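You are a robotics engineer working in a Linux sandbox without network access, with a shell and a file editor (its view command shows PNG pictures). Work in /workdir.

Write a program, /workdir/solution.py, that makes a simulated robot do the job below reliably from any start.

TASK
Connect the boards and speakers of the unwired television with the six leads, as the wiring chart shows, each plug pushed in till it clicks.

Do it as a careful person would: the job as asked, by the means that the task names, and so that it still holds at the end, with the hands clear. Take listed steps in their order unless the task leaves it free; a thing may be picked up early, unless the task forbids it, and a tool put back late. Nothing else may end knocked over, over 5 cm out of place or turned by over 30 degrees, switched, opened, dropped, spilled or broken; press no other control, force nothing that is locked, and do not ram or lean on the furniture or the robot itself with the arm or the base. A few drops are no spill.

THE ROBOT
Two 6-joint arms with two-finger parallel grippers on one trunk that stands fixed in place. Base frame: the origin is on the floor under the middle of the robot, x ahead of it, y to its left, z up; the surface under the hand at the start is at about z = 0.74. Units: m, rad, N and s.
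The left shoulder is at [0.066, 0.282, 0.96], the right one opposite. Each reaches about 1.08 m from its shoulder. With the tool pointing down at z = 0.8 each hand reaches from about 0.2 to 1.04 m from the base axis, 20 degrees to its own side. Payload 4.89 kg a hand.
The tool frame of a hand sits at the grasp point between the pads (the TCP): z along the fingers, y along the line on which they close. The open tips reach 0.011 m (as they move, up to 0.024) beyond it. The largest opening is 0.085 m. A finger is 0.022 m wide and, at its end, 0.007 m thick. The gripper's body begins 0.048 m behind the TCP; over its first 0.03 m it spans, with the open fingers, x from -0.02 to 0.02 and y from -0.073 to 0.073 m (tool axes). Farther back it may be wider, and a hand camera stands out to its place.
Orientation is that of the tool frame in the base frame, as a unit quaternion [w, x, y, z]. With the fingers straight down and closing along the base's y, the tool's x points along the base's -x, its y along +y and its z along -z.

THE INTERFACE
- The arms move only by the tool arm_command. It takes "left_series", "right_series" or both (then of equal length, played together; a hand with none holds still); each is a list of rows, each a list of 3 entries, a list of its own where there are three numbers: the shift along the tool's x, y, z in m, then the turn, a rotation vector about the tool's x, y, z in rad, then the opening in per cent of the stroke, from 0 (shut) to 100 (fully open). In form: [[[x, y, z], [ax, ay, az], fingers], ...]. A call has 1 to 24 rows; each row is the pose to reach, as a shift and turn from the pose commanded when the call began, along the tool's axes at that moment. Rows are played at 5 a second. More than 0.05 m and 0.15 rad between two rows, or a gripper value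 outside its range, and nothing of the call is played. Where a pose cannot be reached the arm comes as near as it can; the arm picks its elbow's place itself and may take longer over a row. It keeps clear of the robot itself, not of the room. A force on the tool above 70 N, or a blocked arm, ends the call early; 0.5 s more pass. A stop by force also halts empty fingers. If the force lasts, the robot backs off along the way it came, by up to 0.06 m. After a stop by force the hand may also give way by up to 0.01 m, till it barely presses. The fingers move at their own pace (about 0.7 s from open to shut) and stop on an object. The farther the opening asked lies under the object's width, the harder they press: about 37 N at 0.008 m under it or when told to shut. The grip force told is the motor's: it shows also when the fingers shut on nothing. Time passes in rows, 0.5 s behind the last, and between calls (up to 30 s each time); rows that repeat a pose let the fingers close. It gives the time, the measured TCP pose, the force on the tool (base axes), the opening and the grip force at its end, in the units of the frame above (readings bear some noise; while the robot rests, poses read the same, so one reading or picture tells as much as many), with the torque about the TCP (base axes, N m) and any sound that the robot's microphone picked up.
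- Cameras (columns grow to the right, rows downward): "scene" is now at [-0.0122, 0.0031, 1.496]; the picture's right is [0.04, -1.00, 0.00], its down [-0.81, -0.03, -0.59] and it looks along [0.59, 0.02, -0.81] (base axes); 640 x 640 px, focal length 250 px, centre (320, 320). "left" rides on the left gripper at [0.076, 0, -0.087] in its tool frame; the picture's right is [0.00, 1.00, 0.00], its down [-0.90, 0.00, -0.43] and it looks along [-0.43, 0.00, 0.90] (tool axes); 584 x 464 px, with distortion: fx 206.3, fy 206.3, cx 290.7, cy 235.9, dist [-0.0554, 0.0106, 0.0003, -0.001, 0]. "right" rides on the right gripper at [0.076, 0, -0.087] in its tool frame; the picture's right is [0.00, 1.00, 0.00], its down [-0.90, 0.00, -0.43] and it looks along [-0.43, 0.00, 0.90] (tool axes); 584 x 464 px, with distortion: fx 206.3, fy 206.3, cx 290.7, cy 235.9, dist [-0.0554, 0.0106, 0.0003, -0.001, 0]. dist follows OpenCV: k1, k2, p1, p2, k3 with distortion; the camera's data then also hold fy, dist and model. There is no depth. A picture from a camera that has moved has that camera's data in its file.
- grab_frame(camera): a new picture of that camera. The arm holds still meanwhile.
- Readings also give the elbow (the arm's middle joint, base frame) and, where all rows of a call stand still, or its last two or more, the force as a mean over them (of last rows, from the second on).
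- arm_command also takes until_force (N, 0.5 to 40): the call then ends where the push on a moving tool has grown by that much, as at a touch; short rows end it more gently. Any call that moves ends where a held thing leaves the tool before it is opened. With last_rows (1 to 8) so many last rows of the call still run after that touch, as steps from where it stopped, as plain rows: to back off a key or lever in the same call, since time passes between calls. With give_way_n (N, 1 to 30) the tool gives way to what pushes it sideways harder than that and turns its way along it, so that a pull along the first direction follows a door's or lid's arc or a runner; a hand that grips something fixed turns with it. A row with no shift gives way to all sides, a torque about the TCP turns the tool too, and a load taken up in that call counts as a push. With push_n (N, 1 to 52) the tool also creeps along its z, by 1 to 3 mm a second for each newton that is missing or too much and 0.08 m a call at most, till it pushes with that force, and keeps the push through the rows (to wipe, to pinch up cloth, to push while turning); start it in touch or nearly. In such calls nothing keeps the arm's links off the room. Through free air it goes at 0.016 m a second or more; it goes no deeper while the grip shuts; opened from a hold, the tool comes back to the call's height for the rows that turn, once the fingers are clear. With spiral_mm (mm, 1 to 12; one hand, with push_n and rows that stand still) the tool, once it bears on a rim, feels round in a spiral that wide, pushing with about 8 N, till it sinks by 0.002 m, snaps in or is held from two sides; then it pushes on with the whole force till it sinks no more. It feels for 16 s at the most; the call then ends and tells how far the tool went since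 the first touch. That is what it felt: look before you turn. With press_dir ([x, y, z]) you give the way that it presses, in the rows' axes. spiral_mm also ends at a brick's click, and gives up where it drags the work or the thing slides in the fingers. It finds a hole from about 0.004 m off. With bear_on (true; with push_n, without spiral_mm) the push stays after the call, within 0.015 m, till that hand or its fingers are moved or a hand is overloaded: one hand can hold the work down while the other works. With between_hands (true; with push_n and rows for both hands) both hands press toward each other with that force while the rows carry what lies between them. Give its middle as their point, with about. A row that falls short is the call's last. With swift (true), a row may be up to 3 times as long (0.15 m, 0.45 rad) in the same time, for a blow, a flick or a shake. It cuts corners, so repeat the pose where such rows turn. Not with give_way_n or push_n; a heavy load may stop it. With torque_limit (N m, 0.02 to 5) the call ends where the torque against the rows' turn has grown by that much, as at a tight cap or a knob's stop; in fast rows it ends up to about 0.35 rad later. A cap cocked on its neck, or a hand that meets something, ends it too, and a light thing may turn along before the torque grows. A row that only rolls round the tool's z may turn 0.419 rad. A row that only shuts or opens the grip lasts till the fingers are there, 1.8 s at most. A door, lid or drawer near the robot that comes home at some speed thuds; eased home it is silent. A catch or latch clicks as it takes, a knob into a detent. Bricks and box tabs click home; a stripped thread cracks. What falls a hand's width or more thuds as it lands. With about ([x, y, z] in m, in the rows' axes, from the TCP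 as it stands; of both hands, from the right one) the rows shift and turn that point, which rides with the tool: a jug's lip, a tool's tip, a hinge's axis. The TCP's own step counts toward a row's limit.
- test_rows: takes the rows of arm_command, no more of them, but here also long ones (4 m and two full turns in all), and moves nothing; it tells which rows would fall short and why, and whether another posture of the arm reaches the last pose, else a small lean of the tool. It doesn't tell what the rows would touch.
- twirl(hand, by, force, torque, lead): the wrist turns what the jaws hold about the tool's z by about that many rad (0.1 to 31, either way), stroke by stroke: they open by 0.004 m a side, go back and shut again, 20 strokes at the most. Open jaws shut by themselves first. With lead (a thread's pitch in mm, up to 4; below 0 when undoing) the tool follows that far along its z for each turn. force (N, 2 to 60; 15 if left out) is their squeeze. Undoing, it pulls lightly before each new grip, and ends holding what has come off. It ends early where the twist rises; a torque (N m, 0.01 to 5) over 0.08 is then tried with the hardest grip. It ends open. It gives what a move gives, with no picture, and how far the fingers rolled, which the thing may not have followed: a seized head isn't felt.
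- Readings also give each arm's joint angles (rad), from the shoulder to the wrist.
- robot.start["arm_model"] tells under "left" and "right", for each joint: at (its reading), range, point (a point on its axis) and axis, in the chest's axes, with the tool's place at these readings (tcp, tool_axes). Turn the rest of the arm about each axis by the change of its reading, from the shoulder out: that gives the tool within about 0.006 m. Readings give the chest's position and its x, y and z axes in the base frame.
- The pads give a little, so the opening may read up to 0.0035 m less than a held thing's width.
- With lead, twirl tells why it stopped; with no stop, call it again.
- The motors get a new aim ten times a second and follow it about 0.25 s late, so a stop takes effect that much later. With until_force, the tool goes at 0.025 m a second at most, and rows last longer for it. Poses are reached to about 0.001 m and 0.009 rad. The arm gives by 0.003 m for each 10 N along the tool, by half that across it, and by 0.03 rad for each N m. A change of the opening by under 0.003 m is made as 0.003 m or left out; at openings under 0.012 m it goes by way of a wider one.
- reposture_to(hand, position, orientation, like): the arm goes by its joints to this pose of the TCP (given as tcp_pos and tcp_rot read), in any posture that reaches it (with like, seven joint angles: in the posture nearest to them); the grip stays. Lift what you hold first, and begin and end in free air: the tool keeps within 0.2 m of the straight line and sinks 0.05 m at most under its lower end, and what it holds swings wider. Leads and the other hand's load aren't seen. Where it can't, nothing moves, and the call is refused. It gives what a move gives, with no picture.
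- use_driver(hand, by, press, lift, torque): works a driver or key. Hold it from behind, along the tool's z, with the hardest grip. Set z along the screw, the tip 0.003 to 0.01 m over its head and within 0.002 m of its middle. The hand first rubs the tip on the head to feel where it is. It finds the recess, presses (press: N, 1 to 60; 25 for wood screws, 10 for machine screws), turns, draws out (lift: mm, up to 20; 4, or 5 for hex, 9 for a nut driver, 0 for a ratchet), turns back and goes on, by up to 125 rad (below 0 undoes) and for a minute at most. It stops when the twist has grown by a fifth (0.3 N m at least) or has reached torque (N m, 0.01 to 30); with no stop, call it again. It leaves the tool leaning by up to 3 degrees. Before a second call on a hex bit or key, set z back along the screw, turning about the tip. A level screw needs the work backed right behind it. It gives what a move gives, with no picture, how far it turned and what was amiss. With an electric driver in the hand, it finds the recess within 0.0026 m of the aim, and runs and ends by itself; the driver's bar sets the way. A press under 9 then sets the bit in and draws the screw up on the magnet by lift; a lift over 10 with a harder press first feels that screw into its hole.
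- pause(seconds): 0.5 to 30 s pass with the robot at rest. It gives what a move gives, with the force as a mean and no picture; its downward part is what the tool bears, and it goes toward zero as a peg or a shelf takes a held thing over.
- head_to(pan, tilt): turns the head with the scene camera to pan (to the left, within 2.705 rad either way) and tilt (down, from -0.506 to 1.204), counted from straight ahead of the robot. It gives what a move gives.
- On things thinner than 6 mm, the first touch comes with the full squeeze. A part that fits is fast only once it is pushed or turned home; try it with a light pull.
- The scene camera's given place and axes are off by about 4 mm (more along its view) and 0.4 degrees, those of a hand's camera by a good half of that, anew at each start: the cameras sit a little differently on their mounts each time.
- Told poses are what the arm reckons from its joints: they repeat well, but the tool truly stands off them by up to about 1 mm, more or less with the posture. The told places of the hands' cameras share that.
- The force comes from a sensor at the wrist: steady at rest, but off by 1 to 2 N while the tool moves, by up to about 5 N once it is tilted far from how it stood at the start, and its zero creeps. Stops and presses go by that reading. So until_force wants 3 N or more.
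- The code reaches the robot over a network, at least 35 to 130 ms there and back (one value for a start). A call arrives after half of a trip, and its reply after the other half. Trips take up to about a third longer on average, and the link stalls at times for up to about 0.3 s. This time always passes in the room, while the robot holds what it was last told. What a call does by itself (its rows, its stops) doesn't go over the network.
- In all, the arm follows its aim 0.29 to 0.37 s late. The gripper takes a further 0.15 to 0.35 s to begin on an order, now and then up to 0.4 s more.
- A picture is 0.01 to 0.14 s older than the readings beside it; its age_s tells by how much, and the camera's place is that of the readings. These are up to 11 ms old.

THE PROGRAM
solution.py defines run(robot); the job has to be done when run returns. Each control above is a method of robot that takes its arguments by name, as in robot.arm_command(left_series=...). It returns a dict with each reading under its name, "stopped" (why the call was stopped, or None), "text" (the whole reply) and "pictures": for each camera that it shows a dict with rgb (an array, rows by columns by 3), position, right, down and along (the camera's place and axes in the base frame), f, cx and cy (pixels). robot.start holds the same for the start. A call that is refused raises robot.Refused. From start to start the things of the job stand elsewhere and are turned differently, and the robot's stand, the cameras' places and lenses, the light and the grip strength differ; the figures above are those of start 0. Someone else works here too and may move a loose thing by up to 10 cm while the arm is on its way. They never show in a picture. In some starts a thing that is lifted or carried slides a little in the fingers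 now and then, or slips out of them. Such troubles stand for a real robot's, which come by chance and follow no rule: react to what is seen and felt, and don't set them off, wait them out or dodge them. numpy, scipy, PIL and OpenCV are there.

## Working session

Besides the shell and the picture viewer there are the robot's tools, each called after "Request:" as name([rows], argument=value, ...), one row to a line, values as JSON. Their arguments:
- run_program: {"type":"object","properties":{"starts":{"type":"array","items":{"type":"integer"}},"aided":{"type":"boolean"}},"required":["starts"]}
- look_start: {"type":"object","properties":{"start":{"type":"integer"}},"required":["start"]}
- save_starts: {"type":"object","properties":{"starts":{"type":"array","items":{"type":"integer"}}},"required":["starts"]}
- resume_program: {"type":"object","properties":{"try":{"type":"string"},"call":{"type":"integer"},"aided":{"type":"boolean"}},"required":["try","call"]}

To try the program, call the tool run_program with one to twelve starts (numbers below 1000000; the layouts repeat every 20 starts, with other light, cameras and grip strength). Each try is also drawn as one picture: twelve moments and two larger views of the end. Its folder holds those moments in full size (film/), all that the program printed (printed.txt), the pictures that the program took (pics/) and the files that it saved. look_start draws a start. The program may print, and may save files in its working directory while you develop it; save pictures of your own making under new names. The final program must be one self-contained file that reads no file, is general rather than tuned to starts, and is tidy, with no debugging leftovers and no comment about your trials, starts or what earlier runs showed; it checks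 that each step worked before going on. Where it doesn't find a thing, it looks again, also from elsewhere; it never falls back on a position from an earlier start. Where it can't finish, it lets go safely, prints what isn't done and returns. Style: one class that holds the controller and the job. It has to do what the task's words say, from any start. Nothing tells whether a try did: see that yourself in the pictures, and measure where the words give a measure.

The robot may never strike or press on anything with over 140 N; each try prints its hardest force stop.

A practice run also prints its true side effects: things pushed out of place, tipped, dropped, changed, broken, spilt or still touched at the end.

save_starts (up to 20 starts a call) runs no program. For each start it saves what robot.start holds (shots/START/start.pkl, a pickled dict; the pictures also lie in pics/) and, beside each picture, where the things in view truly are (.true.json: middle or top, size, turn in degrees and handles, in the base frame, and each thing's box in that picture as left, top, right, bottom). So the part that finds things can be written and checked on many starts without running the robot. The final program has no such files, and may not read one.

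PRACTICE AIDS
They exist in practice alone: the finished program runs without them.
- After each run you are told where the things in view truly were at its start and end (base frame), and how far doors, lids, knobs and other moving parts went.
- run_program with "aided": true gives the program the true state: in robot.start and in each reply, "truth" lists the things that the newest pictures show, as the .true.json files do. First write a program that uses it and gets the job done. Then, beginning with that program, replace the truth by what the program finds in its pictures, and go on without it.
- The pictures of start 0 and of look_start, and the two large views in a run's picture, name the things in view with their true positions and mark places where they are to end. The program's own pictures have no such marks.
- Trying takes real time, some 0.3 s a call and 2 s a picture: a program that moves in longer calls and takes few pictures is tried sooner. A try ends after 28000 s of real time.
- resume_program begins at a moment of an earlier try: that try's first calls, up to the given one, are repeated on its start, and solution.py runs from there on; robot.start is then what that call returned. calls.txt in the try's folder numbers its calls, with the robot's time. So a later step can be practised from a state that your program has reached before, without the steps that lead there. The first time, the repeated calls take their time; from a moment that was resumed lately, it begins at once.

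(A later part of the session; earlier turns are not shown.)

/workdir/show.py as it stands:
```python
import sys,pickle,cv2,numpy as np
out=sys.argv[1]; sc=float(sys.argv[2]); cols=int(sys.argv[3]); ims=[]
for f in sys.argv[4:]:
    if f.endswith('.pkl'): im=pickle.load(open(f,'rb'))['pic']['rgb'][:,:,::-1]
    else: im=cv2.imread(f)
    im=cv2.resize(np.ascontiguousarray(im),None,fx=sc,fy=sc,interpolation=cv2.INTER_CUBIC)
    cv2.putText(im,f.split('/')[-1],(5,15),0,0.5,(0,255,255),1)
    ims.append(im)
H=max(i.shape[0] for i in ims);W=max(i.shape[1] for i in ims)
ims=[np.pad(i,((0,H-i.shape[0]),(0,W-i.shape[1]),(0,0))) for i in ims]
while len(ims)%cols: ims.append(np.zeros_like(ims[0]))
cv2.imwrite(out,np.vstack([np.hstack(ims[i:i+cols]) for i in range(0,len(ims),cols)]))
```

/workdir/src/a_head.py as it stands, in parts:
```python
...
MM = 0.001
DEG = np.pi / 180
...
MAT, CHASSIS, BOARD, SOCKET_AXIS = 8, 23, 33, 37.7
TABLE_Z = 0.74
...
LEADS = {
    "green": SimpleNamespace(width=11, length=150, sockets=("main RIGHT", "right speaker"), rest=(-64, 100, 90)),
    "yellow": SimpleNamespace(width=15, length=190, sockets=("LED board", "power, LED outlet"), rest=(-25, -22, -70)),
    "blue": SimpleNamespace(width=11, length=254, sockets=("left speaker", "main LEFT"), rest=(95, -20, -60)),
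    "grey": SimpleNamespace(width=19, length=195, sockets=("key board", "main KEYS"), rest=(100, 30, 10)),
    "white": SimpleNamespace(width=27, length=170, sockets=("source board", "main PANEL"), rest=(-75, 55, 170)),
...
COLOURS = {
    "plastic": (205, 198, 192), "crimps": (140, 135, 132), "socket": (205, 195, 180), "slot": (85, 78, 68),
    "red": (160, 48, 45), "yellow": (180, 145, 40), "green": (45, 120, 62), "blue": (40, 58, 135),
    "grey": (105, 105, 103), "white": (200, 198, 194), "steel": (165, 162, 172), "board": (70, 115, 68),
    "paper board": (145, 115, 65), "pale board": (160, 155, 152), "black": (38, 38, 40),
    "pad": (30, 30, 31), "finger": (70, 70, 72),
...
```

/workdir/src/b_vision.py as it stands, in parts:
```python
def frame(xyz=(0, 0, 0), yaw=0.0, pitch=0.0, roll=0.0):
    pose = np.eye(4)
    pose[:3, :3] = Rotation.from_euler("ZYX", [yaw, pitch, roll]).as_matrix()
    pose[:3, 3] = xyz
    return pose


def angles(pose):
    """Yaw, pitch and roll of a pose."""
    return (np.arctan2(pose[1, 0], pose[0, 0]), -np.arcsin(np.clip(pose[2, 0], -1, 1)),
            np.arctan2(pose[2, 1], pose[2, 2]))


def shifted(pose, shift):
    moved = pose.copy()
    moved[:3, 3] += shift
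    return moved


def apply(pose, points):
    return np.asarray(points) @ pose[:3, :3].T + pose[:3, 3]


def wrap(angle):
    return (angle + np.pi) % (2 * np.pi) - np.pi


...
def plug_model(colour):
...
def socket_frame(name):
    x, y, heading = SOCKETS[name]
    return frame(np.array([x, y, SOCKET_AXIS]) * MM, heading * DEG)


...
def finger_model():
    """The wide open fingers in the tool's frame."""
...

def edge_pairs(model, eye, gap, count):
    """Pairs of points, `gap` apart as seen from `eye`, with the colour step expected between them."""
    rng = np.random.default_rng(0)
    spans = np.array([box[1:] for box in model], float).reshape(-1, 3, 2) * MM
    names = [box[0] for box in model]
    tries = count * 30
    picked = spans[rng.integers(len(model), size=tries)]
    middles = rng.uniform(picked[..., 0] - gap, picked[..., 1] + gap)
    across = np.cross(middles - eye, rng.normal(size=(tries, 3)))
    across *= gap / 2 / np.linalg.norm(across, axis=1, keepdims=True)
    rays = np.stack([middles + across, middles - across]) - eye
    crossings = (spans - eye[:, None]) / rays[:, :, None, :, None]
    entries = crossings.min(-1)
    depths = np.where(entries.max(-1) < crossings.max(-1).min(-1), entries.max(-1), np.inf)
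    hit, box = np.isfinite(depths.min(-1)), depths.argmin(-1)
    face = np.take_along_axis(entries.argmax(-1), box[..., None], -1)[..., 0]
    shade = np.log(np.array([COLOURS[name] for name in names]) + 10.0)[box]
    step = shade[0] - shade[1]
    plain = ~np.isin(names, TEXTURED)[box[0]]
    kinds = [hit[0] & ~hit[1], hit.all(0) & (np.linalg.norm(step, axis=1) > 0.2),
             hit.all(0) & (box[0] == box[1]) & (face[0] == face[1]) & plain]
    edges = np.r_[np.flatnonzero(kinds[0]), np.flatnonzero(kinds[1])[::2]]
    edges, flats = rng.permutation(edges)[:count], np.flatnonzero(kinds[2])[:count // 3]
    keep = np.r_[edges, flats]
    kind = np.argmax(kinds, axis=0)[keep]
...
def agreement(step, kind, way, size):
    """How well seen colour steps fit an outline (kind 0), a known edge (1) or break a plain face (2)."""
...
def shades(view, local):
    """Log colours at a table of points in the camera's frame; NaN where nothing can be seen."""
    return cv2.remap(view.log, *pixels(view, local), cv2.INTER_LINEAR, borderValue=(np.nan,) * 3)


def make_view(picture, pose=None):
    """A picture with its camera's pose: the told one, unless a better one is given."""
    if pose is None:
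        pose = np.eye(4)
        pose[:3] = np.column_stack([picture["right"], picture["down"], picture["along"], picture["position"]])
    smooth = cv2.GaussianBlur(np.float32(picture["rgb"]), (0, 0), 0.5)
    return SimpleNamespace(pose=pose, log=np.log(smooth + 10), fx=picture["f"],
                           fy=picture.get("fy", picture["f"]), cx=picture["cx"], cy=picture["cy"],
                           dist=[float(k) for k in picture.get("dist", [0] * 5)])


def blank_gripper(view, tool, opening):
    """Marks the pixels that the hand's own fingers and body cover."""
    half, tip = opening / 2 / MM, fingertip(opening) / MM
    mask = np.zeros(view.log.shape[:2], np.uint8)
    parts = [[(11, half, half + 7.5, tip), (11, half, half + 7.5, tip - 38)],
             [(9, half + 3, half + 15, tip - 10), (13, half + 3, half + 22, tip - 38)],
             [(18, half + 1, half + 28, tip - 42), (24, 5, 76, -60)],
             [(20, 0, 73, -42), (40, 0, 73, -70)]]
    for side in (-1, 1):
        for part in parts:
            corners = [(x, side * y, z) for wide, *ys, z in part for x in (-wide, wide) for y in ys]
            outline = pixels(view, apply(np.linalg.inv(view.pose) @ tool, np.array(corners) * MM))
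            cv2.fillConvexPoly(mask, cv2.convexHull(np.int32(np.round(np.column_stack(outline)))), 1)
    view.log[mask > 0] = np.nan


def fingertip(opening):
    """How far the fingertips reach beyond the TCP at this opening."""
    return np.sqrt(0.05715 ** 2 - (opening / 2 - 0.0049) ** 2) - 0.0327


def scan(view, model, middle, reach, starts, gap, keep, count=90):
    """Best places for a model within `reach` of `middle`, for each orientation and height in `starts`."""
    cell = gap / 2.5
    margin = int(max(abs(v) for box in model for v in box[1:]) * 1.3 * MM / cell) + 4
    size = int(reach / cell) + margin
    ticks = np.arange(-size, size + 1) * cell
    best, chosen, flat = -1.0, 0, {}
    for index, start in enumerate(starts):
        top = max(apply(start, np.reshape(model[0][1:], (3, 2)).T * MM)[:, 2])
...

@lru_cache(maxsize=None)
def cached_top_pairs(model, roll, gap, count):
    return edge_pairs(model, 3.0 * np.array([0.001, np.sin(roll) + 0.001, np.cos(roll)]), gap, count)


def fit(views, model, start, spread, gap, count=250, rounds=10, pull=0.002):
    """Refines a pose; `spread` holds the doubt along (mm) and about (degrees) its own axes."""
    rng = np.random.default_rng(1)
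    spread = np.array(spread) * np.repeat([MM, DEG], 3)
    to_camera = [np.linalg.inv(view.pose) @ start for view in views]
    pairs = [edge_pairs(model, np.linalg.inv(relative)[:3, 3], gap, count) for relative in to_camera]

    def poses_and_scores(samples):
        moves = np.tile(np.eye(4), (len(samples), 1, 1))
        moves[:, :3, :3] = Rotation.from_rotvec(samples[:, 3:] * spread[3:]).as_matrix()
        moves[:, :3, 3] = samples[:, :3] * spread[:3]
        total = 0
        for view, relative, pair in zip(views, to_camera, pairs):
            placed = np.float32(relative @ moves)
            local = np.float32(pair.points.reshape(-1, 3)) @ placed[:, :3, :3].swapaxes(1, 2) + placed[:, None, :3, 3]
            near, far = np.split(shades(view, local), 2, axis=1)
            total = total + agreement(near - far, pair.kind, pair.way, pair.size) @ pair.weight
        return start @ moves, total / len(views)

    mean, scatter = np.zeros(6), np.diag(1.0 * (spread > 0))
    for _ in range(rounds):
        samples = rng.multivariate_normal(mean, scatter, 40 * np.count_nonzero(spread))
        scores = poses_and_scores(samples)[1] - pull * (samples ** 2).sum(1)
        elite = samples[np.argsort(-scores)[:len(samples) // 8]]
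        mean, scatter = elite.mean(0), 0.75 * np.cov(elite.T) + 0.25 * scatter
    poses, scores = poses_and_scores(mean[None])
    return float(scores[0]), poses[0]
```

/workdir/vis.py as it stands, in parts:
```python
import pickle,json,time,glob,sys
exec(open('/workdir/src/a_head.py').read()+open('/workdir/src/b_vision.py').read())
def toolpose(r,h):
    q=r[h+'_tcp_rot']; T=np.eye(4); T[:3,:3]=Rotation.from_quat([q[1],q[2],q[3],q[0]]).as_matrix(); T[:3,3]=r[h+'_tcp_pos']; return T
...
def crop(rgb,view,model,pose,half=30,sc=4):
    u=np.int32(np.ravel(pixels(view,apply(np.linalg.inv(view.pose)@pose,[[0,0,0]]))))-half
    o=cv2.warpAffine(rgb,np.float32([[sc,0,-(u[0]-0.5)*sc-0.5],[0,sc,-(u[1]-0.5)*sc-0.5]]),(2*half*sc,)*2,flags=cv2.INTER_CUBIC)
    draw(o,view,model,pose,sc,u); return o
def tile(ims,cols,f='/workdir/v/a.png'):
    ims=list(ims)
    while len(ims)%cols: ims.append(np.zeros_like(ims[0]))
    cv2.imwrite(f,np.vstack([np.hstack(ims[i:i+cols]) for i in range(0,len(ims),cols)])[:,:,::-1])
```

View /workdir/v/a.png

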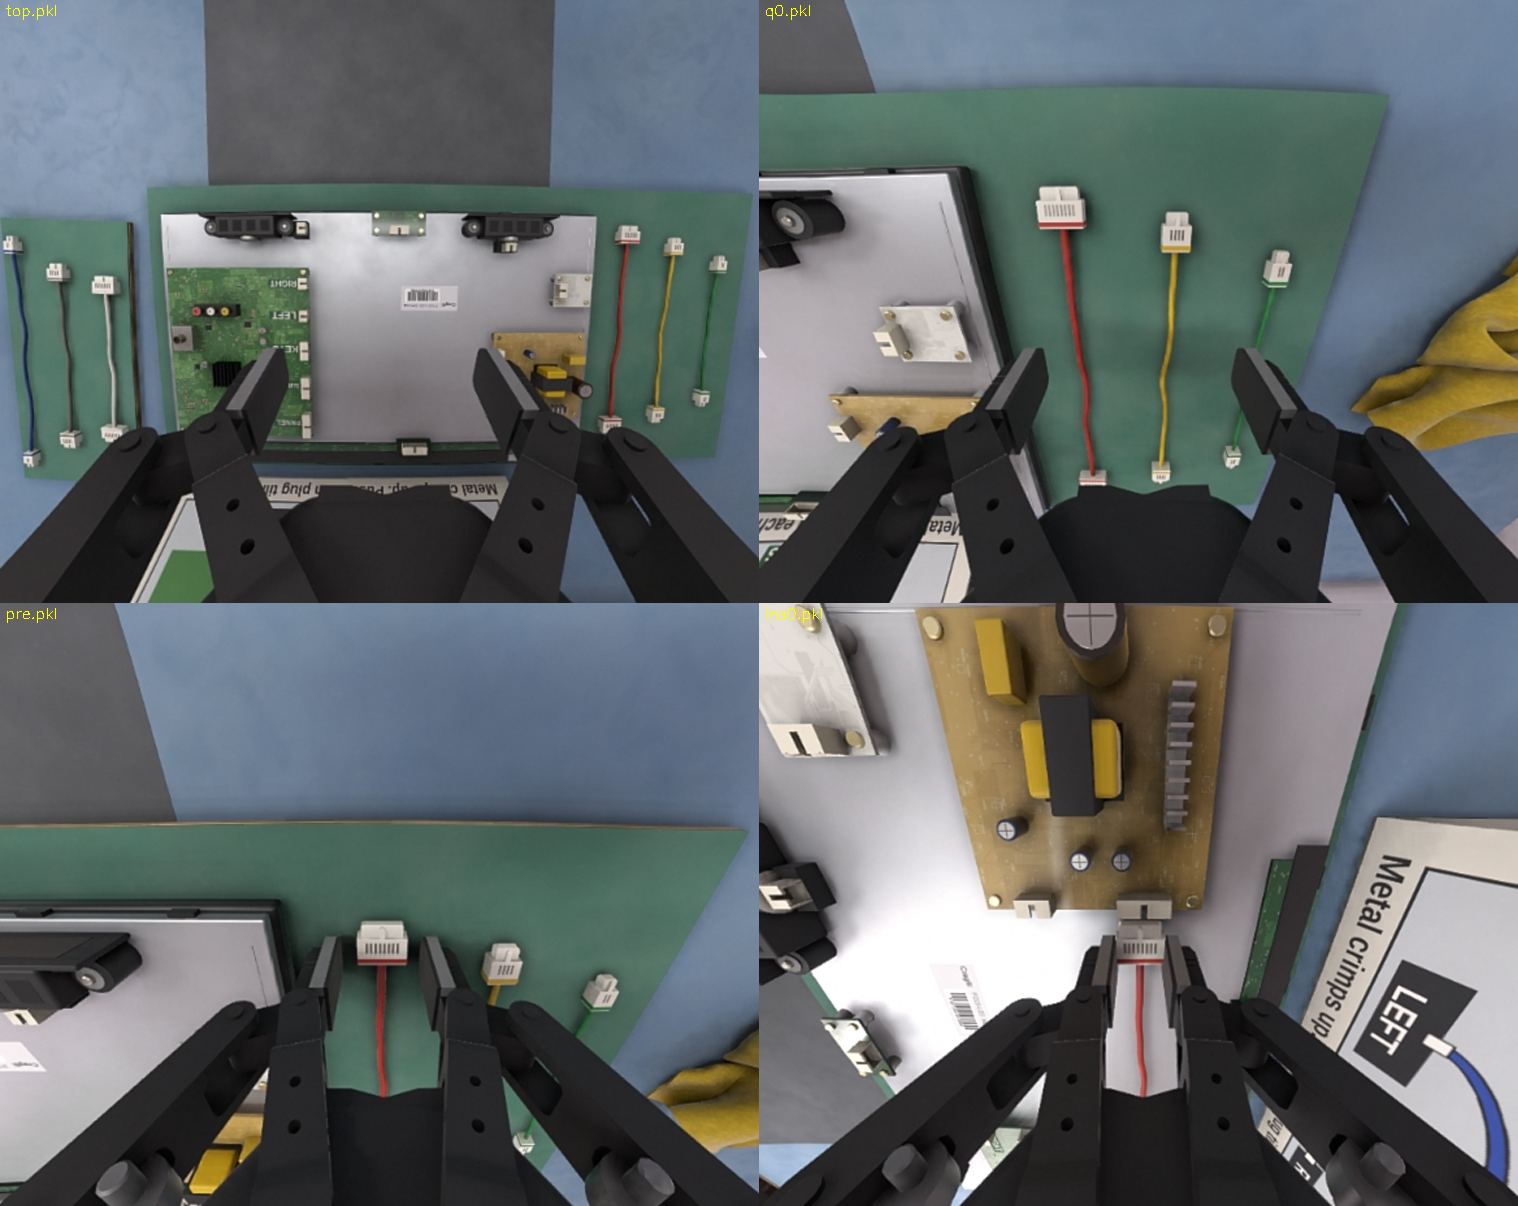

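```bash
cd /workdir && cat t5.py; cat >> vis.py <<'EOF'
def told(p):
    P=np.eye(4); P[:3]=np.column_stack([p["right"],p["down"],p["along"],p["position"]]); return P
def calib(st,h):
    p=st['pictures'][h]; T=toolpose(st,h)
    mount=np.linalg.inv(T)@told(p)
    u,_,vt=np.linalg.svd(mount[:3,:3]); mount[:3,:3]=u@vt
    v=make_view(p,mount)
    s,P=fit([v],finger_model(),np.eye(4),(1.5,1.5,1.5,0,0,0),2.5*MM,count=600)
    s,P=fit([v],finger_model(),P,(.5,.5,.5,0,0,0),1*MM,count=1000)
    return s,np.linalg.inv(P)@mount,mount
def load(f,mount,h='left'):
    d=pickle.load(open(f,'rb')); T=toolpose(d['read'],h); v=make_view(d['pic'],T@mount); blank_gripper(v,T,d['read'][h+'_grip_width']); v.rgb=d['pic']['rgb']; v.tool=T; return v
EOF
cat > t6.py <<'EOF'
from vis import *
st=pickle.load(open('shots/0/start.pkl','rb'))
s,M,M0=calib(st,'left'); print(s,M[:3,3],M0[:3,3])
ims=[]
for f in ['003_start0/top','005_start0/q0','006_start0/pre','006_start0/ins0']:
    v=load(f'runs/{f}.pkl',M); im=v.rgb.copy(); im[np.isnan(v.log[...,0])]//=2; im[np.isnan(v.log[...,0]),0]+=80; ims.append(cv2.resize(im,None,fx=1.3,fy=1.3))
tile(ims,2)
for t in json.load(open('shots/0/pics/000_scene.true.json'))['things']: print(t['name'],t.get('centre'),t.get('size'),t.get('yaw'))
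EOF
python3 t6.py
```

```text
from vis import *
for n in ['m%d_%d'%(k,i) for k in range(3) for i in (0,2,3,5)]+['q0','q1','q2','q3','s1','s4']:
    d=pickle.load(open(f'runs/005_start0/{n}.pkl','rb')); T=toolpose(d['read'],'left'); v=make_view(d['pic'])
    M=np.linalg.inv(T)@v.pose
    N=np.array([[0,-0.9030,-0.4296],[1,0,0],[0,-0.4296,0.9030]])
    print(n,np.round(M[:3,3]/MM,1),'base',np.round(T[:3,:3]@(M[:3,3]/MM-[76,0,-87.3]),1),'rot',np.round(Rotation.from_matrix(M[:3,:3]@N.T).as_rotvec()*1000,1),d['read']['left_tcp_pos'])
0.4426880180835724 [ 0.07517702 -0.00128198 -0.08522072] [ 0.0771  0.     -0.0866]
white lead [0.678, -0.199, 0.751] None None
white lead plug [0.584, -0.194, 0.752] [0.009, 0.027, 0.02] -2.0
white lead plug [0.772, -0.203, 0.752] [0.009, 0.027, 0.02] 176.0
red lead [0.64, 0.42, 0.751] None None
red lead plug [0.523, 0.42, 0.752] [0.009, 0.023, 0.02] 0.0
red lead plug [0.757, 0.42, 0.752] [0.009, 0.023, 0.02] -180.0
yellow lead [0.64, 0.48, 0.751] None None
yellow lead plug [0.536, 0.48, 0.752] [0.009, 0.015, 0.02] 5.0
yellow lead plug [0.744, 0.48, 0.752] [0.009, 0.015, 0.02] 175.0
grey lead [0.675, -0.258, 0.751] None None
grey lead plug [0.568, -0.253, 0.752] [0.009, 0.019, 0.02] -5.0
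grey lead plug [0.781, -0.264, 0.752] [0.009, 0.019, 0.02] 179.0
blue lead [0.672, -0.313, 0.75] None None
blue lead plug [0.536, -0.307, 0.752] [0.009, 0.011, 0.02] -9.0
blue lead plug [0.808, -0.32, 0.752] [0.009, 0.011, 0.02] 176.0
green lead [0.64, 0.54, 0.751] None None
```

View /workdir/v/a.png

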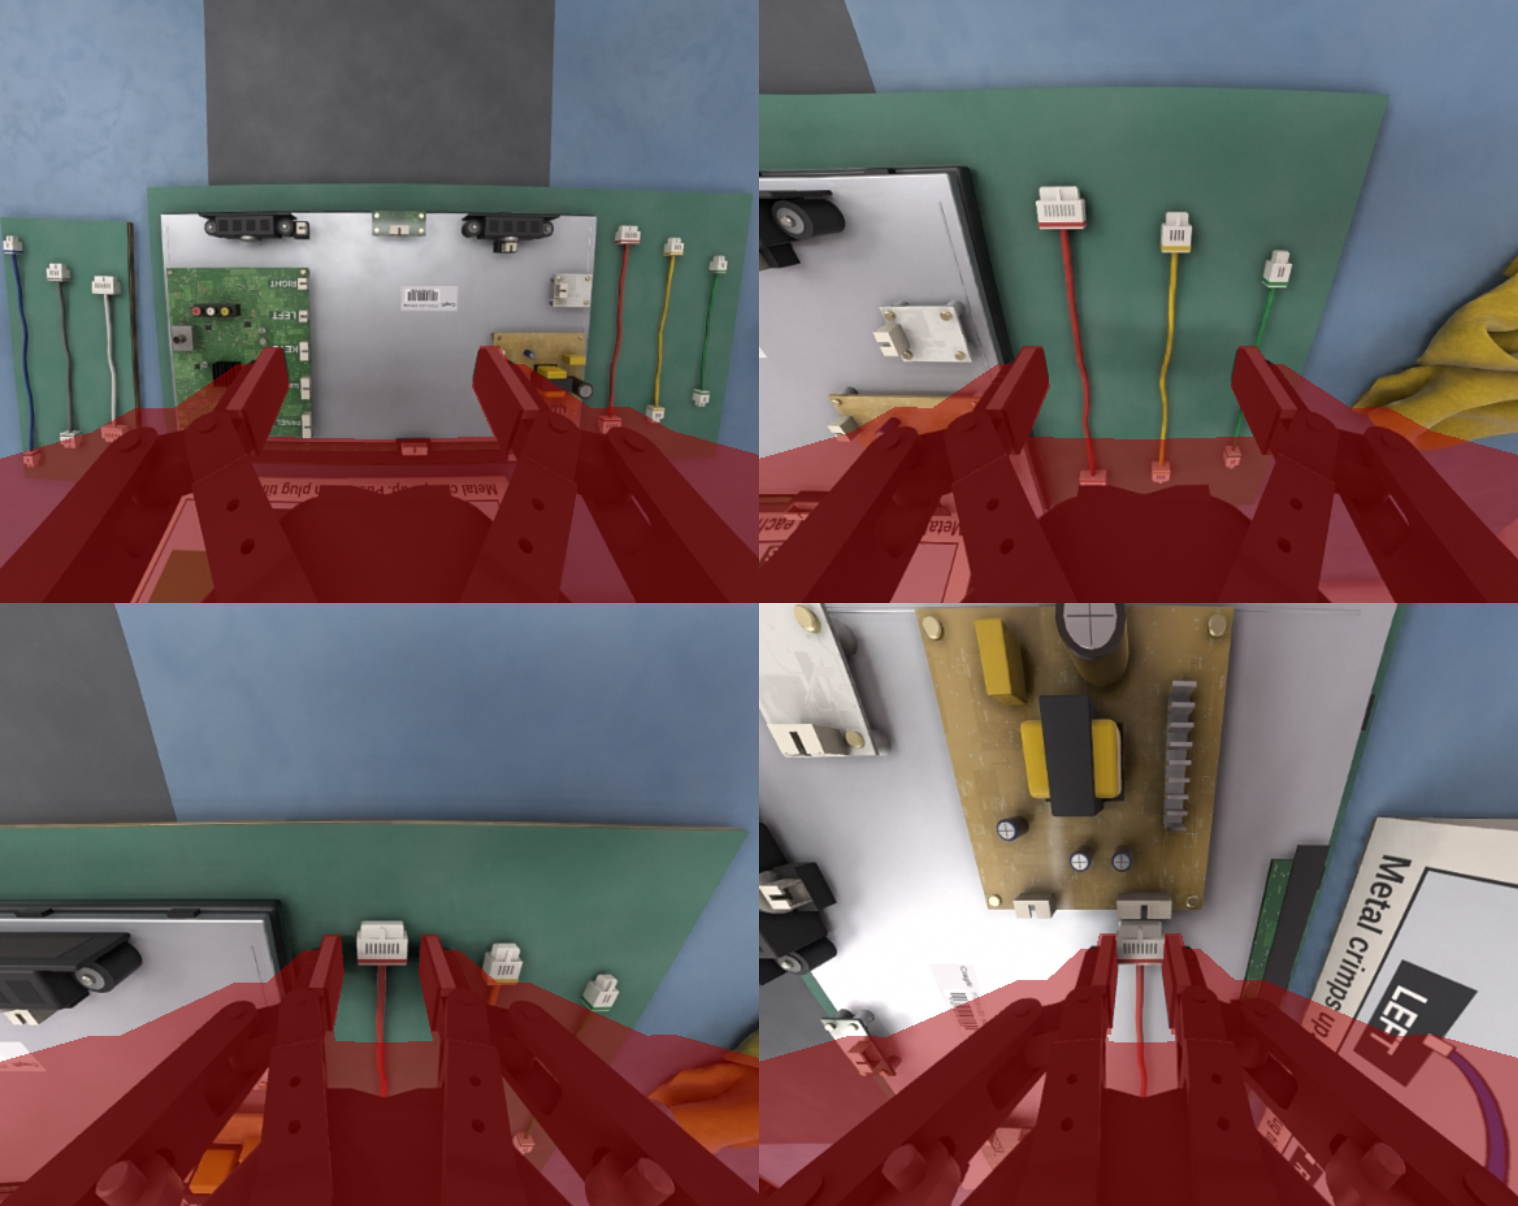

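```bash
cd /workdir && python3 - <<'EOF'
s=open('src/b_vision.py').read()
s=s.replace("""             [(9, half + 3, half + 15, tip - 10), (13, half + 3, half + 22, tip - 38)],
             [(18, half + 1, half + 28, tip - 42), (24, 5, 76, -60)],
             [(20, 0, 73, -42), (40, 0, 73, -70)]]""","""             [(9, half + 3, half + 12, tip - 22), (12, half + 1, half + 22, tip - 40)],
             [(14, half + 1, half + 26, tip - 44), (20, 8, 62, -66)],
             [(16, 0, 45, -56), (40, 0, 62, -84)]]""")
open('src/b_vision.py','w').write(s)
EOF
cat > t7.py <<'EOF'
from vis import *
st=pickle.load(open('shots/0/start.pkl','rb'))
s,M,M0=calib(st,'left')
ims=[]
for f,mid,reach in [('003_start0/top',(0.62,0.48),0.13),('003_start0/top',(0.62,-0.25),0.13),('005_start0/q0',(0.58,0.48),0.1),('005_start0/q2',(0.58,0.48),0.1)]:
    v=load(f'runs/{f}.pkl',M); print(f,np.round(v.pose[:3,3],3))
    for c in (['red','yellow','green'] if mid[1]>0 else ['white','grey','blue']):
        t0=time.time()
        starts=[frame((0,0,TABLE_Z+(MAT+4.5)*MM),a*DEG) for a in range(0,360,15)]
        r=scan(v,plug_model(c),mid,reach,starts,2.5*MM,4)
        t1=time.time()
        ff=[fit([v],plug_model(c),b,(1.5,1.5,0,0,0,8),1.8*MM) for a,b in r]
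        print(c,'%.1f %.1f'%(t1-t0,time.time()-t1),[(round(a,2),round(a2,2),np.round(apply(b,[-0.004,0,0])[:2],4).tolist(),round(angles(b)[0]/DEG)) for (a,_),(a2,b) in zip(r,ff)])
        ims+=[crop(v.rgb,v,plug_model(c),b,20,4) for a,b in ff]
tile(ims,8)
EOF
python3 t7.py
```

```text
003_start0/top [0.578 0.129 1.056]
red 4.6 0.6 [(0.24, 0.21, [0.522, 0.4184], 179), (0.18, -0.01, [0.7029, 0.3631], 104), (0.15, 0.12, [0.5241, 0.4183], 1), (0.12, -0.0, [0.7124, 0.5526], 78)]
yellow 4.6 0.6 [(0.22, 0.23, [0.5224, 0.4219], 172), (0.22, 0.18, [0.7417, 0.4755], 2), (0.21, 0.23, [0.5348, 0.4777], -180), (0.18, 0.06, [0.511, 0.3643], -99)]
green 4.6 0.6 [(0.23, 0.08, [0.7079, 0.3781], 44), (0.22, 0.17, [0.5222, 0.4235], 175), (0.2, 0.12, [0.7418, 0.4736], 2), (0.18, 0.03, [0.7399, 0.4732], -176)]
003_start0/top [0.578 0.129 1.056]
white 4.1 0.4 [(0.43, 0.39, [0.5803, -0.1942], 179), (0.28, 0.16, [0.5806, -0.1872], 175), (0.25, 0.19, [0.5817, -0.1943], 2), (0.24, 0.09, [0.5824, -0.1711], -88)]
grey 4.5 0.6 [(0.27, 0.24, [0.5803, -0.1961], -178), (0.27, 0.29, [0.5643, -0.2541], 179), (0.26, 0.19, [0.5805, -0.19], -178), (0.18, 0.06, [0.582, -0.1894], 11)]
blue 4.6 0.6 [(0.25, 0.16, [0.5644, -0.25], 178), (0.25, 0.14, [0.5803, -0.1902], 173), (0.2, -0.02, [0.625, -0.3085], -169), (0.2, -0.04, [0.6455, -0.3102], -174)]
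005_start0/q0 [0.51  0.459 0.897]
red 2.9 0.6 [(0.28, 0.39, [0.5222, 0.4202], -180), (0.21, 0.11, [0.5223, 0.4279], -180), (0.14, 0.1, [0.5242, 0.4203], -3), (0.13, 0.06, [0.63, 0.3791], 24)]
yellow 2.9 0.6 [(0.36, 0.5, [0.5349, 0.4796], 180), (0.29, 0.33, [0.5223, 0.4243], -179), (0.23, 0.28, [0.5223, 0.4185], -177), (0.16, 0.17, [0.5368, 0.4795], 11)]
green 2.8 0.6 [(0.29, 0.28, [0.5223, 0.4263], 178), (0.2, 0.24, [0.535, 0.4819], -177), (0.19, 0.16, [0.5371, 0.4773], -7), (0.19, 0.07, [0.517, 0.4228], -100)]
005_start0/q2 [0.528 0.479 0.898]
red 2.7 0.4 [(0.15, 0.36, [0.5228, 0.421], 178), (0.14, 0.06, [0.5043, 0.3781], 108), (0.14, 0.11, [0.5605, 0.5586], 109), (0.14, 0.02, [0.5665, 0.5428], 2)]
yellow 2.6 0.6 [(0.35, 0.51, [0.5356, 0.4803], -179), (0.22, 0.19, [0.5375, 0.4801], -8), (0.21, 0.3, [0.523, 0.4233], 180), (0.15, 0.11, [0.525, 0.4248], -3)]
green 1.7 0.3 [(0.19, 0.14, [0.5378, 0.4784], 4), (0.19, 0.41, [0.5557, 0.54], -180), (0.19, 0.09, [0.5226, 0.4191], -101), (0.19, 0.29, [0.5228, 0.4268], 177)]
```

View /workdir/v/a.png

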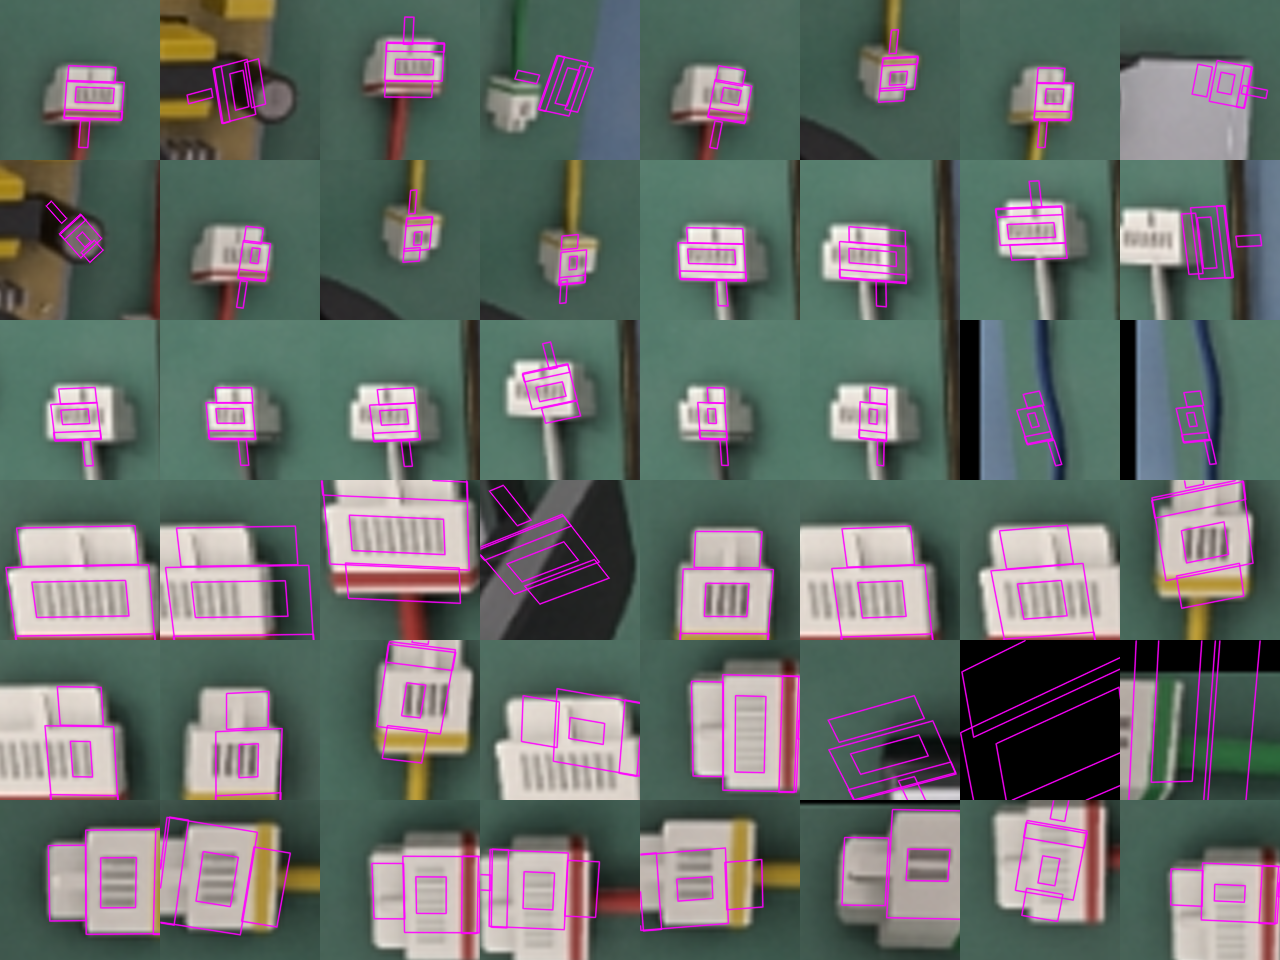

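```bash
cd /workdir && python3 - <<'EOF'
s=open('src/b_vision.py').read()
a=s.index('def scan('); b=s.index('def fit(')
s=s[:a]+'''@lru_cache(maxsize=None)
def distant_pairs(model, way, gap, count):
    return edge_pairs(model, np.array(way) + 0.01, gap, count)


def scan(view, model, middle, reach, turns, gap, keep, count=150):
    """The best poses of a model, turned in each of the given ways, within `reach` of a level place."""
    cell = gap / 2.5
    margin = int(max(abs(v) for box in model for v in box[1:]) * 1.4 * MM / cell) + 5
    span = 2 * int(reach / cell)
    ticks = (np.arange(span + 2 * margin) - span / 2 - margin) * cell
    image = shades(view, apply(np.linalg.inv(view.pose), middle + np.stack(np.broadcast_arrays(ticks[:, None], ticks, 0), -1)))
    sight = view.pose[:3, 3] - middle
    sight /= np.linalg.norm(sight)
    maps, totals = {}, np.zeros((len(turns), span, span), np.float32)
    for total, turn in zip(totals, turns):
        pairs = distant_pairs(tuple(model), tuple(np.round(5 * sight @ turn[:3, :3])), gap, count)
        points = apply(turn, pairs.points)
        cells = np.round((points - points[..., 2:] * sight / sight[2])[..., :2] / cell).astype(int)
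        for (i, j), (m, n), *edge, weight in zip(*cells, pairs.kind, pairs.way, pairs.size, pairs.weight):
            key = (i - m, j - n, edge[0], edge[2] if edge[0] == 1 else 0, edge[1][0] > 0)
            if key not in maps:
                maps[key] = agreement(image - np.roll(image, key[:2], (0, 1)), *edge)
            total += weight * maps[key][margin + i:margin + i + span, margin + j:margin + j + span]
    best = totals.max(0)
    peaks = sorted(map(tuple, np.argwhere(best == cv2.dilate(best, np.ones((7, 7))))), key=lambda peak: -best[peak])
    return [(float(best[i, j]), shifted(turns[totals[:, i, j].argmax()], middle + [ticks[margin + i], ticks[margin + j], 0]))
            for i, j in peaks[:keep]]


'''+s[b:]
s=s.replace('''def edge_pairs(''','''def tones(rgb):
    """Log colours with the hue stressed against the brightness."""
    log = np.log(np.float32(rgb) + 10)
    return log + HUE_GAIN * (log - log.mean(-1, keepdims=True))


def edge_pairs(''')
s=s.replace("shade = np.log(np.array([COLOURS[name] for name in names]) + 10.0)[box]","shade = tones([COLOURS[name] for name in names])[box]")
s=s.replace("log=np.log(smooth + 10)","log=tones(smooth)")
open('src/b_vision.py','w').write(s)
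s=open('src/a_head.py').read()
s+='HUE_GAIN = 1.0\n'
open('src/a_head.py','w').write(s)
EOF
cat > t7.py <<'EOF'
from vis import *
import vis
st=pickle.load(open('shots/0/start.pkl','rb'))
s,M,M0=calib(st,'left')
true={'white':(0.584,-0.194),'red':(0.523,0.42),'yellow':(0.536,0.48),'grey':(0.568,-0.253),'blue':(0.536,-0.307),'green':(0.556,0.54)}
turns=[frame(yaw=a*DEG) for a in range(0,360,12)]
for g in [0.0,1.0,2.0]:
  vis.HUE_GAIN=g; distant_pairs.cache_clear(); print('gain',g)
  for f,cs in [('003_start0/top',['red','yellow','green']),('003_start0/top',['white','grey']),('005_start0/q0',['red','yellow','green']),('005_start0/q2',['red','yellow','green'])]:
    v=load(f'runs/{f}.pkl',M)
    for c in cs:
        row=''
        for at in cs:
            t0=time.time()
            r=scan(v,plug_model(c),np.r_[np.array(true[at])+0.01,0.7525],0.04,turns,2.5*MM,2)
            t1=time.time()
            ff=[fit([v],plug_model(c),b,(1.,1.,0,0,0,6),1.8*MM) for a,b in r]
            row+=' | %s%s '%('*' if at==c else ' ',at[:3])+' '.join('%.2f/%.2f'%(a,a2) for (a,_),(a2,b) in zip(r,ff))
        print(f[-3:],'%6s'%c,row,'%.2fs'%(t1-t0))
EOF
python3 t7.py
```

```text
gain 0.0
top    red  | *red 0.17/0.21 0.09/0.12 |  yel 0.11/-0.03 0.10/0.04 |  gre 0.10/0.04 0.10/0.07 0.90s
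top yellow  |  red 0.17/0.06 0.14/0.17 | *yel 0.22/0.23 0.09/0.03 |  gre 0.07/0.04 0.06/0.03 0.90s
top  green  |  red 0.20/0.20 0.15/0.13 |  yel 0.14/0.14 0.14/0.11 | *gre 0.17/0.07 0.16/0.24 0.99s
top  white  | *whi 0.39/0.30 0.37/0.39 |  gre 0.31/0.25 0.28/0.25 0.58s
top   grey  |  whi 0.21/0.24 0.17/0.08 | *gre 0.21/0.28 0.12/0.04 0.94s
/q0    red  | *red 0.33/0.41 0.14/0.10 |  yel 0.12/0.06 0.09/0.00 |  gre 0.14/0.04 0.08/0.02 0.56s
/q0 yellow  |  red 0.26/0.28 0.23/0.30 | *yel 0.37/0.47 0.18/0.17 |  gre 0.08/0.04 0.08/0.04 0.86s
/q0  green  |  red 0.25/0.27 0.21/0.27 |  yel 0.22/0.28 0.22/0.26 | *gre 0.36/0.39 0.17/0.13 0.98s
/q2    red  | *red 0.25/0.32 0.11/0.05 |  yel 0.15/0.05 0.12/0.07 |  gre 0.10/0.13 0.08/0.00 0.96s
/q2 yellow  |  red 0.23/0.32 0.21/0.31 | *yel 0.40/0.52 0.15/0.18 |  gre 0.13/0.02 0.11/0.22 0.98s
/q2  green  |  red 0.24/0.27 0.22/0.29 |  yel 0.25/0.32 0.19/0.17 | *gre 0.30/0.41 0.15/0.10 1.08s
gain 1.0
top    red  | *red 0.19/0.21 0.06/0.11 |  yel 0.08/0.07 0.08/0.07 |  gre 0.08/0.03 0.08/0.00 0.83s
top yellow  |  red 0.11/0.04 0.10/0.18 | *yel 0.21/0.22 0.06/0.05 |  gre 0.06/0.03 0.05/0.03 0.82s
top  green  |  red 0.16/0.14 0.12/0.11 |  yel 0.10/0.10 0.10/0.10 | *gre 0.15/0.23 0.15/0.05 0.97s
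top  white  | *whi 0.38/0.29 0.37/0.38 |  gre 0.29/0.24 0.26/0.24 0.89s
top   grey  |  whi 0.21/0.23 0.16/0.08 | *gre 0.20/0.27 0.10/0.02 0.98s
/q0    red  | *red 0.33/0.44 0.12/0.08 |  yel 0.12/0.06 0.06/0.02 |  gre 0.14/0.03 0.05/0.04 0.84s
/q0 yellow  |  red 0.21/0.24 0.20/0.29 | *yel 0.35/0.46 0.15/0.14 |  gre 0.08/0.04 0.07/0.06 0.46s
/q0  green  |  red 0.14/0.14 0.12/0.17 |  yel 0.16/0.19 0.15/0.23 | *gre 0.37/0.41 0.15/0.10 0.95s
/q2    red  | *red 0.25/0.35 0.10/0.03 |  yel 0.14/0.03 0.11/0.03 |  gre 0.07/0.09 0.07/-0.02 1.02s
/q2 yellow  |  red 0.19/0.28 0.18/0.24 | *yel 0.37/0.51 0.10/0.17 |  gre 0.12/-0.01 0.09/0.08 1.02s
/q2  green  |  red 0.15/0.17 0.14/0.14 |  yel 0.19/0.16 0.18/0.24 | *gre 0.33/0.42 0.15/0.10 1.09s
gain 2.0
top    red  | *red 0.20/0.20 0.05/0.10 |  yel 0.07/0.05 0.06/0.06 |  gre 0.07/0.00 0.06/0.07 0.80s
top yellow  |  red 0.10/0.17 0.09/0.03 | *yel 0.20/0.21 0.05/0.05 |  gre 0.05/0.01 0.05/0.02 0.97s
top  green  |  red 0.11/0.09 0.09/0.02 |  yel 0.09/0.10 0.07/0.05 | *gre 0.14/0.22 0.13/0.04 0.59s
top  white  | *whi 0.37/0.38 0.37/0.26 |  gre 0.27/0.23 0.23/0.22 0.85s
top   grey  |  whi 0.20/0.23 0.16/0.07 | *gre 0.20/0.27 0.08/0.04 0.99s
/q0    red  | *red 0.33/0.45 0.10/0.07 |  yel 0.12/0.06 0.05/0.04 |  gre 0.13/0.02 0.06/-0.00 0.84s
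/q0 yellow  |  red 0.19/0.28 0.18/0.27 | *yel 0.34/0.45 0.15/0.14 |  gre 0.07/0.03 0.07/0.05 0.79s
/q0  green  |  red 0.14/0.13 0.11/0.06 |  yel 0.13/0.12 0.13/0.15 | *gre 0.37/0.42 0.13/0.08 0.92s
/q2    red  | *red 0.26/0.35 0.11/0.07 |  yel 0.14/0.03 0.10/0.04 |  gre 0.07/0.09 0.07/0.08 0.98s
/q2 yellow  |  red 0.17/0.22 0.16/0.27 | *yel 0.34/0.50 0.08/0.17 |  gre 0.11/-0.01 0.09/0.07 0.97s
/q2  green  |  red 0.12/0.13 0.11/0.13 |  yel 0.18/0.16 0.16/0.21 | *gre 0.33/0.43 0.15/0.10 1.08s
```

```bash
cd /workdir && sed -i 's/HUE_GAIN = 1.0/HUE_GAIN = 1.5/' src/a_head.py && cat > src/c_arm.py <<'EOF'


def posture(hand, tool):
    """Pan, wrist roll and spare reach of an arm whose tool has this pose."""
    out = 1 if hand == "left" else -1
    wrist = tool[:3, 3] - 0.242 * tool[:3, 2] - (0.06, 0.42 * out, 0.96)
    pan = np.arctan2(wrist[1], wrist[0]) + out * np.arcsin(0.134 / max(np.hypot(*wrist[:2]), 0.134))
    ahead = np.array([np.cos(pan), np.sin(pan), 0])
    link = np.cross(tool[:3, 2], (-ahead[1], ahead[0], 0))
    link /= np.linalg.norm(link)
    joint = wrist - 0.1 * link
    return pan, np.arctan2(-link @ tool[:3, 1], -link @ tool[:3, 0]), 0.802 - np.hypot(joint @ ahead, joint[2])


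def within_reach(hand, tool):
    """The pose, drawn toward the arm's base as far as need be."""
    for _ in range(6):
        pan, _, spare = posture(hand, tool)
        tool = shifted(tool, min(spare, 0) * np.array([np.cos(pan), np.sin(pan), 0]))
    return tool


def heading(tool):
    return np.arctan2(tool[0, 1], -tool[1, 1])


def wrist_turn(hand, start, end):
    """The turn about the vertical between two tool poses that keeps the wrist off its stops."""
    (pan0, roll0, _), (pan1, roll1, _) = posture(hand, start), posture(hand, end)
    rough = pan1 - pan0 + roll1 - roll0
    return rough + wrap(heading(end) - heading(start) - rough)


def grasp(width, side, lean):
    """The tool's pose in the frame of a plug that it holds.

    The camera is over the nose (side 1) or over the cable (-1), and a positive lean puts the
    wrist behind the plug. The fingers stay clear of the ground and of the socket.
    """
    sin, cos = np.sin(lean), np.cos(lean)
    behind = min(22 * cos, 9.2 * cos / sin) - 11 * cos if lean > 0 else 11 * cos - 9.2 * sin / cos
    tips = np.array([-1.8 - behind, 0, 11 * abs(sin) - 3.7]) * MM
    tool = frame(pitch=-lean) @ frame(yaw=np.pi * (side < 0), roll=np.pi)
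    return shifted(tool, tips - fingertip(width * MM) * tool[:3, 2])
EOF
sed -i "s#+open('/workdir/src/b_vision.py').read())#+open('/workdir/src/b_vision.py').read()+open('/workdir/src/c_arm.py').read())#" vis.py
cat > t8.py <<'EOF'
from vis import *
st=pickle.load(open('shots/0/start.pkl','rb'))
for h in ('left','right'): print(posture(h,toolpose(st,h)),st[h+'_joint angles'],heading(toolpose(st,h)))
print(heading(frame(yaw=0.5,roll=np.pi)), posture('left',frame((0.56,0.3,1.0),yaw=np.pi+0.5,roll=np.pi)))
print(np.round(grasp(23,1,0),4))
TV={0:(.645,.13),1:(.845,.08),2:(.845,.03),3:(.745,.13),5:(.745,.18),7:(.695,.08),9:(.795,.18),10:(.795,.23),11:(.645,.08),12:(.695,.13),14:(.645,.23),15:(.745,.08),18:(.745,.03),19:(.845,.13)}
Y=dict(red=.29,yellow=.35,green=.41,white=-.33,grey=-.39,blue=-.44)
OPT=[(1,0),(-1,0),(1,-15),(-1,-15),(-1,-25),(1,15),(-1,15),(-1,-35),(1,25),(1,35),(-1,-45),(1,45)]
def best(c,poses,turn=None):
    out=[]
    for h in ('left','right'):
        for sd,l in OPT:
            T=[p@grasp(LEADS[c].width,sd,l*DEG) for p in poses]
            ps=[posture(h,t) for t in T]
            if min(p[2] for p in ps)>0.003 and max(abs(p[1]) for p in ps)<3.0 and (turn is None or abs(wrist_turn(h,T[0],T[1])-turn)<1):
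                out.append('%s%s%d'%(h[0].upper(),'+' if sd>0 else '~',l)); break
    return '/'.join(out) or 'NONE'
TURN=dict(green=180,yellow=160,blue=-30,grey=-100,white=100,red=0)
for s,(x,y) in TV.items():
    S=frame((x,y,TABLE_Z)); row='%2d'%s
    for c,L in LEADS.items():
        near=S@frame((-0.019-L.length/2000,Y[c],0.0125),np.pi)
        rest=S@frame((L.rest[0]*MM,L.rest[1]*MM,0.0275),L.rest[2]*DEG)
        row+=' |%s %-10s %-10s'%(c[:3],best(c,[near,S@socket_frame(L.sockets[0])]),best(c,[rest,S@socket_frame(L.sockets[1])],TURN[c]*DEG))
    print(row)
for s,(x,y) in TV.items():
    S=frame((x,y,TABLE_Z)); row='%2d'%s
    for c in ['blue','grey','white']:
        L=LEADS[c]; near=S@frame((-0.019-L.length/2000,Y[c],0.0125),np.pi)
        row+=' |%s %-12s %-12s %-12s'%(c[:3],best(c,[near,S@socket_frame(L.sockets[1])]),best(c,[S@socket_frame(L.sockets[0])]),best(c,[S@socket_frame(L.sockets[1])]))
    print(row)
EOF
python3 t8.py; python3 show.py v/a.png 0.5 5 $(for i in $(seq 0 19); do echo shots/$i/pics/000_scene.png; done)
```

```text
(np.float64(0.04431907092196222), np.float64(-0.044319070921962224), np.float64(0.2791349654353672)) [-0.045, 0.03, 0.0, 1.756, 1.784, 1.571, -0.045] 3.141592653589793
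(np.float64(0.3412070847696478), np.float64(-0.34120645410175504), np.float64(0.23256226297198268)) [0.34, 0.204, 0.0, 1.6, 1.806, 1.571, 0.342] 3.141592653589793
0.5 (np.float64(0.02809843364602549), np.float64(0.4719015663539744), np.float64(0.31550051677812635))
[[ 1.      0.      0.     -0.0128]
 [ 0.     -1.     -0.      0.    ]
 [ 0.      0.     -1.      0.0204]
 [ 0.      0.      0.      1.    ]]
 0 |gre L+0        L+0/R+0    |yel L+0        L~0/R~0    |blu L+0/R+0    L+0/R+0    |gre L+0/R+0    L~0/R+0    |whi L+0/R+15   L+0/R+0    |red L+0        L+0/R+0   
 1 |gre L+0        L+0/R+15   |yel L+0        L~0        |blu R+-15      L+15       |gre L~-45/R+0  L~15       |whi NONE       NONE       |red L+0        L+35/R~-25
 2 |gre L+0        L+0/R+0    |yel L+0        L~0        |blu R+-15      L+15       |gre R+0        L~15       |whi R+35       NONE       |red L+0        L+45/R+-15
 3 |gre L+0        L+0/R+0    |yel L+0        L~0        |blu L+-15/R+-15 L+0        |gre L+0/R+0    L~0/R+15   |whi L+0/R+25   L+0/R+-15  |red L+0        L+0/R+0   
 5 |gre L+0        L+0/R+15   |yel L+0        L~0        |blu L+0        L+0        |gre L+0/R+0    L~0        |whi L~0/R+45   L+0        |red L+0        L+0/R+-15 
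 7 |gre L+0        L+0/R+0    |yel L+0        L~0/R~0    |blu L+-15/R+0  L+0/R+0    |gre L+0/R+0    L~0/R+0    |whi L+0/R+15   L+0/R+0    |red L+0        L+0/R+0   
 9 |gre L+0        L+0/R+25   |yel L+0        L~0        |blu L+-15      L+0        |gre L+0/R+0    L~0        |whi L~0        L+0        |red L+0        L+0/R~-25 
10 |gre L+0        L+0        |yel L+0        L~0        |blu L+0        L+0        |gre L+0/R+-15  L~0        |whi L~0        L+0        |red L+0        L+0/R~-35 
11 |gre L+0        L+0/R+0    |yel L+0        L~0/R~0    |blu L+0/R+0    L+0/R+0    |gre L+0/R+0    L~0/R+0    |whi L+0/R+0    L+0/R+0    |red L+0        L+0/R+0   
12 |gre L+0        L+0/R+0    |yel L+0        L~0/R~15   |blu L+0/R+0    L+0/R+0    |gre L+0/R+0    L~0/R+15   |whi L+0/R+15   L+0/R+0    |red L+0        L+0/R+0   
14 |gre L+0        L+0/R+0    |yel L+0        L~0        |blu L+0/R+-15  L+0/R~-35  |gre L+0/R+0    L~0/R+15   |whi L~0/R+25   L+0/R+0    |red L+0        L+0/R+0   
15 |gre L+0        L+0/R+0    |yel L+0        L~0/R~15   |blu R+0        L+0        |gre L+-15/R+0  L~0/R+15   |whi L+0/R+15   L+0/R+0    |red L+0        L+0/R+0   
18 |gre L+0        L+0/R+0    |yel L+0        L~0/R~0    |blu R+0        L+0/R+0    |gre L~-35/R+0  L~0/R+15   |whi R+15       L+0/R+0    |red L+0        L+0/R+0   
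19 |gre L+0        L+0/R+25   |yel L+0        L~0        |blu NONE       L+15       |gre L~-25/R+0  L~15       |whi NONE       NONE       |red L+0        L+25/R~-35
 0 |blu L+0/R+0      L+0/R+0      L+0/R+0      |gre L+0/R+0      L+0/R+0      L+0/R+0      |whi L+0/R+0      L+0/R+15     L+0/R+0     
 1 |blu R+0          L+0/R+-15    L+0/R+0      |gre R+-15        L+0/R+0      L+0/R+-15    |whi NONE         L+15         L+45        
 2 |blu R+0          L+0/R+-15    L+0/R+0      |gre R+0          L+0/R+0      L+15/R+0     |whi NONE         L+15/R+35    R~-45       
 3 |blu L+-15/R+0    L+0/R+-15    L+0/R+0      |gre L+0/R+0      L+0/R+0      L+0/R+0      |whi L+0/R+-15    L+0/R+25     L+0/R+-15   
 5 |blu L+0/R+0      L+0/R~-25    L+0/R+0      |gre L+0/R+0      L+0/R+0      L+0/R+0      |whi L+0/R~-25    L~0/R+45     L+0/R~-25   
 7 |blu L+-15/R+0    L+0/R+0      L+0/R+0      |gre L+0/R+0      L+0/R+0      L+0/R+0      |whi L+0/R+0      L+0/R+15     L+0/R+0     
 9 |blu L+-15/R+0    L+0/R~-35    L+0/R+0      |gre L+0/R+-15    L+0/R+0      L+0/R+-15    |whi L+0/R~-45    L~0          L+0/R~-45   
10 |blu L+0/R+-15    L+0          L+0/R+-15    |gre L+0/R~-25    L+0/R+-15    L+0/R~-25    |whi L+0          L~0          L+0         
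11 |blu L+0/R+0      L+0/R+0      L+0/R+0      |gre L+0/R+0      L+0/R+0      L+0/R+0      |whi L+0/R+0      L+0/R+0      L+0/R+0     
12 |blu L+0/R+0      L+0/R+0      L+0/R+0      |gre L+0/R+0      L+0/R+0      L+0/R+0      |whi L+0/R+0      L+0/R+15     L+0/R+0     
14 |blu L+0/R+0      L+0/R+-15    L+0/R+0      |gre L+0/R+0      L+0/R+0      L+0/R+0      |whi L+0/R+0      L~0/R+25     L+0/R+0     
15 |blu L~-25/R+0    L+0/R+0      L+0/R+0      |gre L+-15/R+0    L+0/R+0      L+0/R+0      |whi L+0/R+0      L+0/R+15     L+0/R+0     
18 |blu R+0          L+0/R+0      L+0/R+0      |gre R+0          L+0/R+0      L+0/R+0      |whi R+0          L+0/R+15     L+0/R+0     
19 |blu R+0          L+0/R~-35    L+0/R+0      |gre R+-15        L+0/R+0      L+0/R+-15    |whi NONE         L~15         L+35        
```

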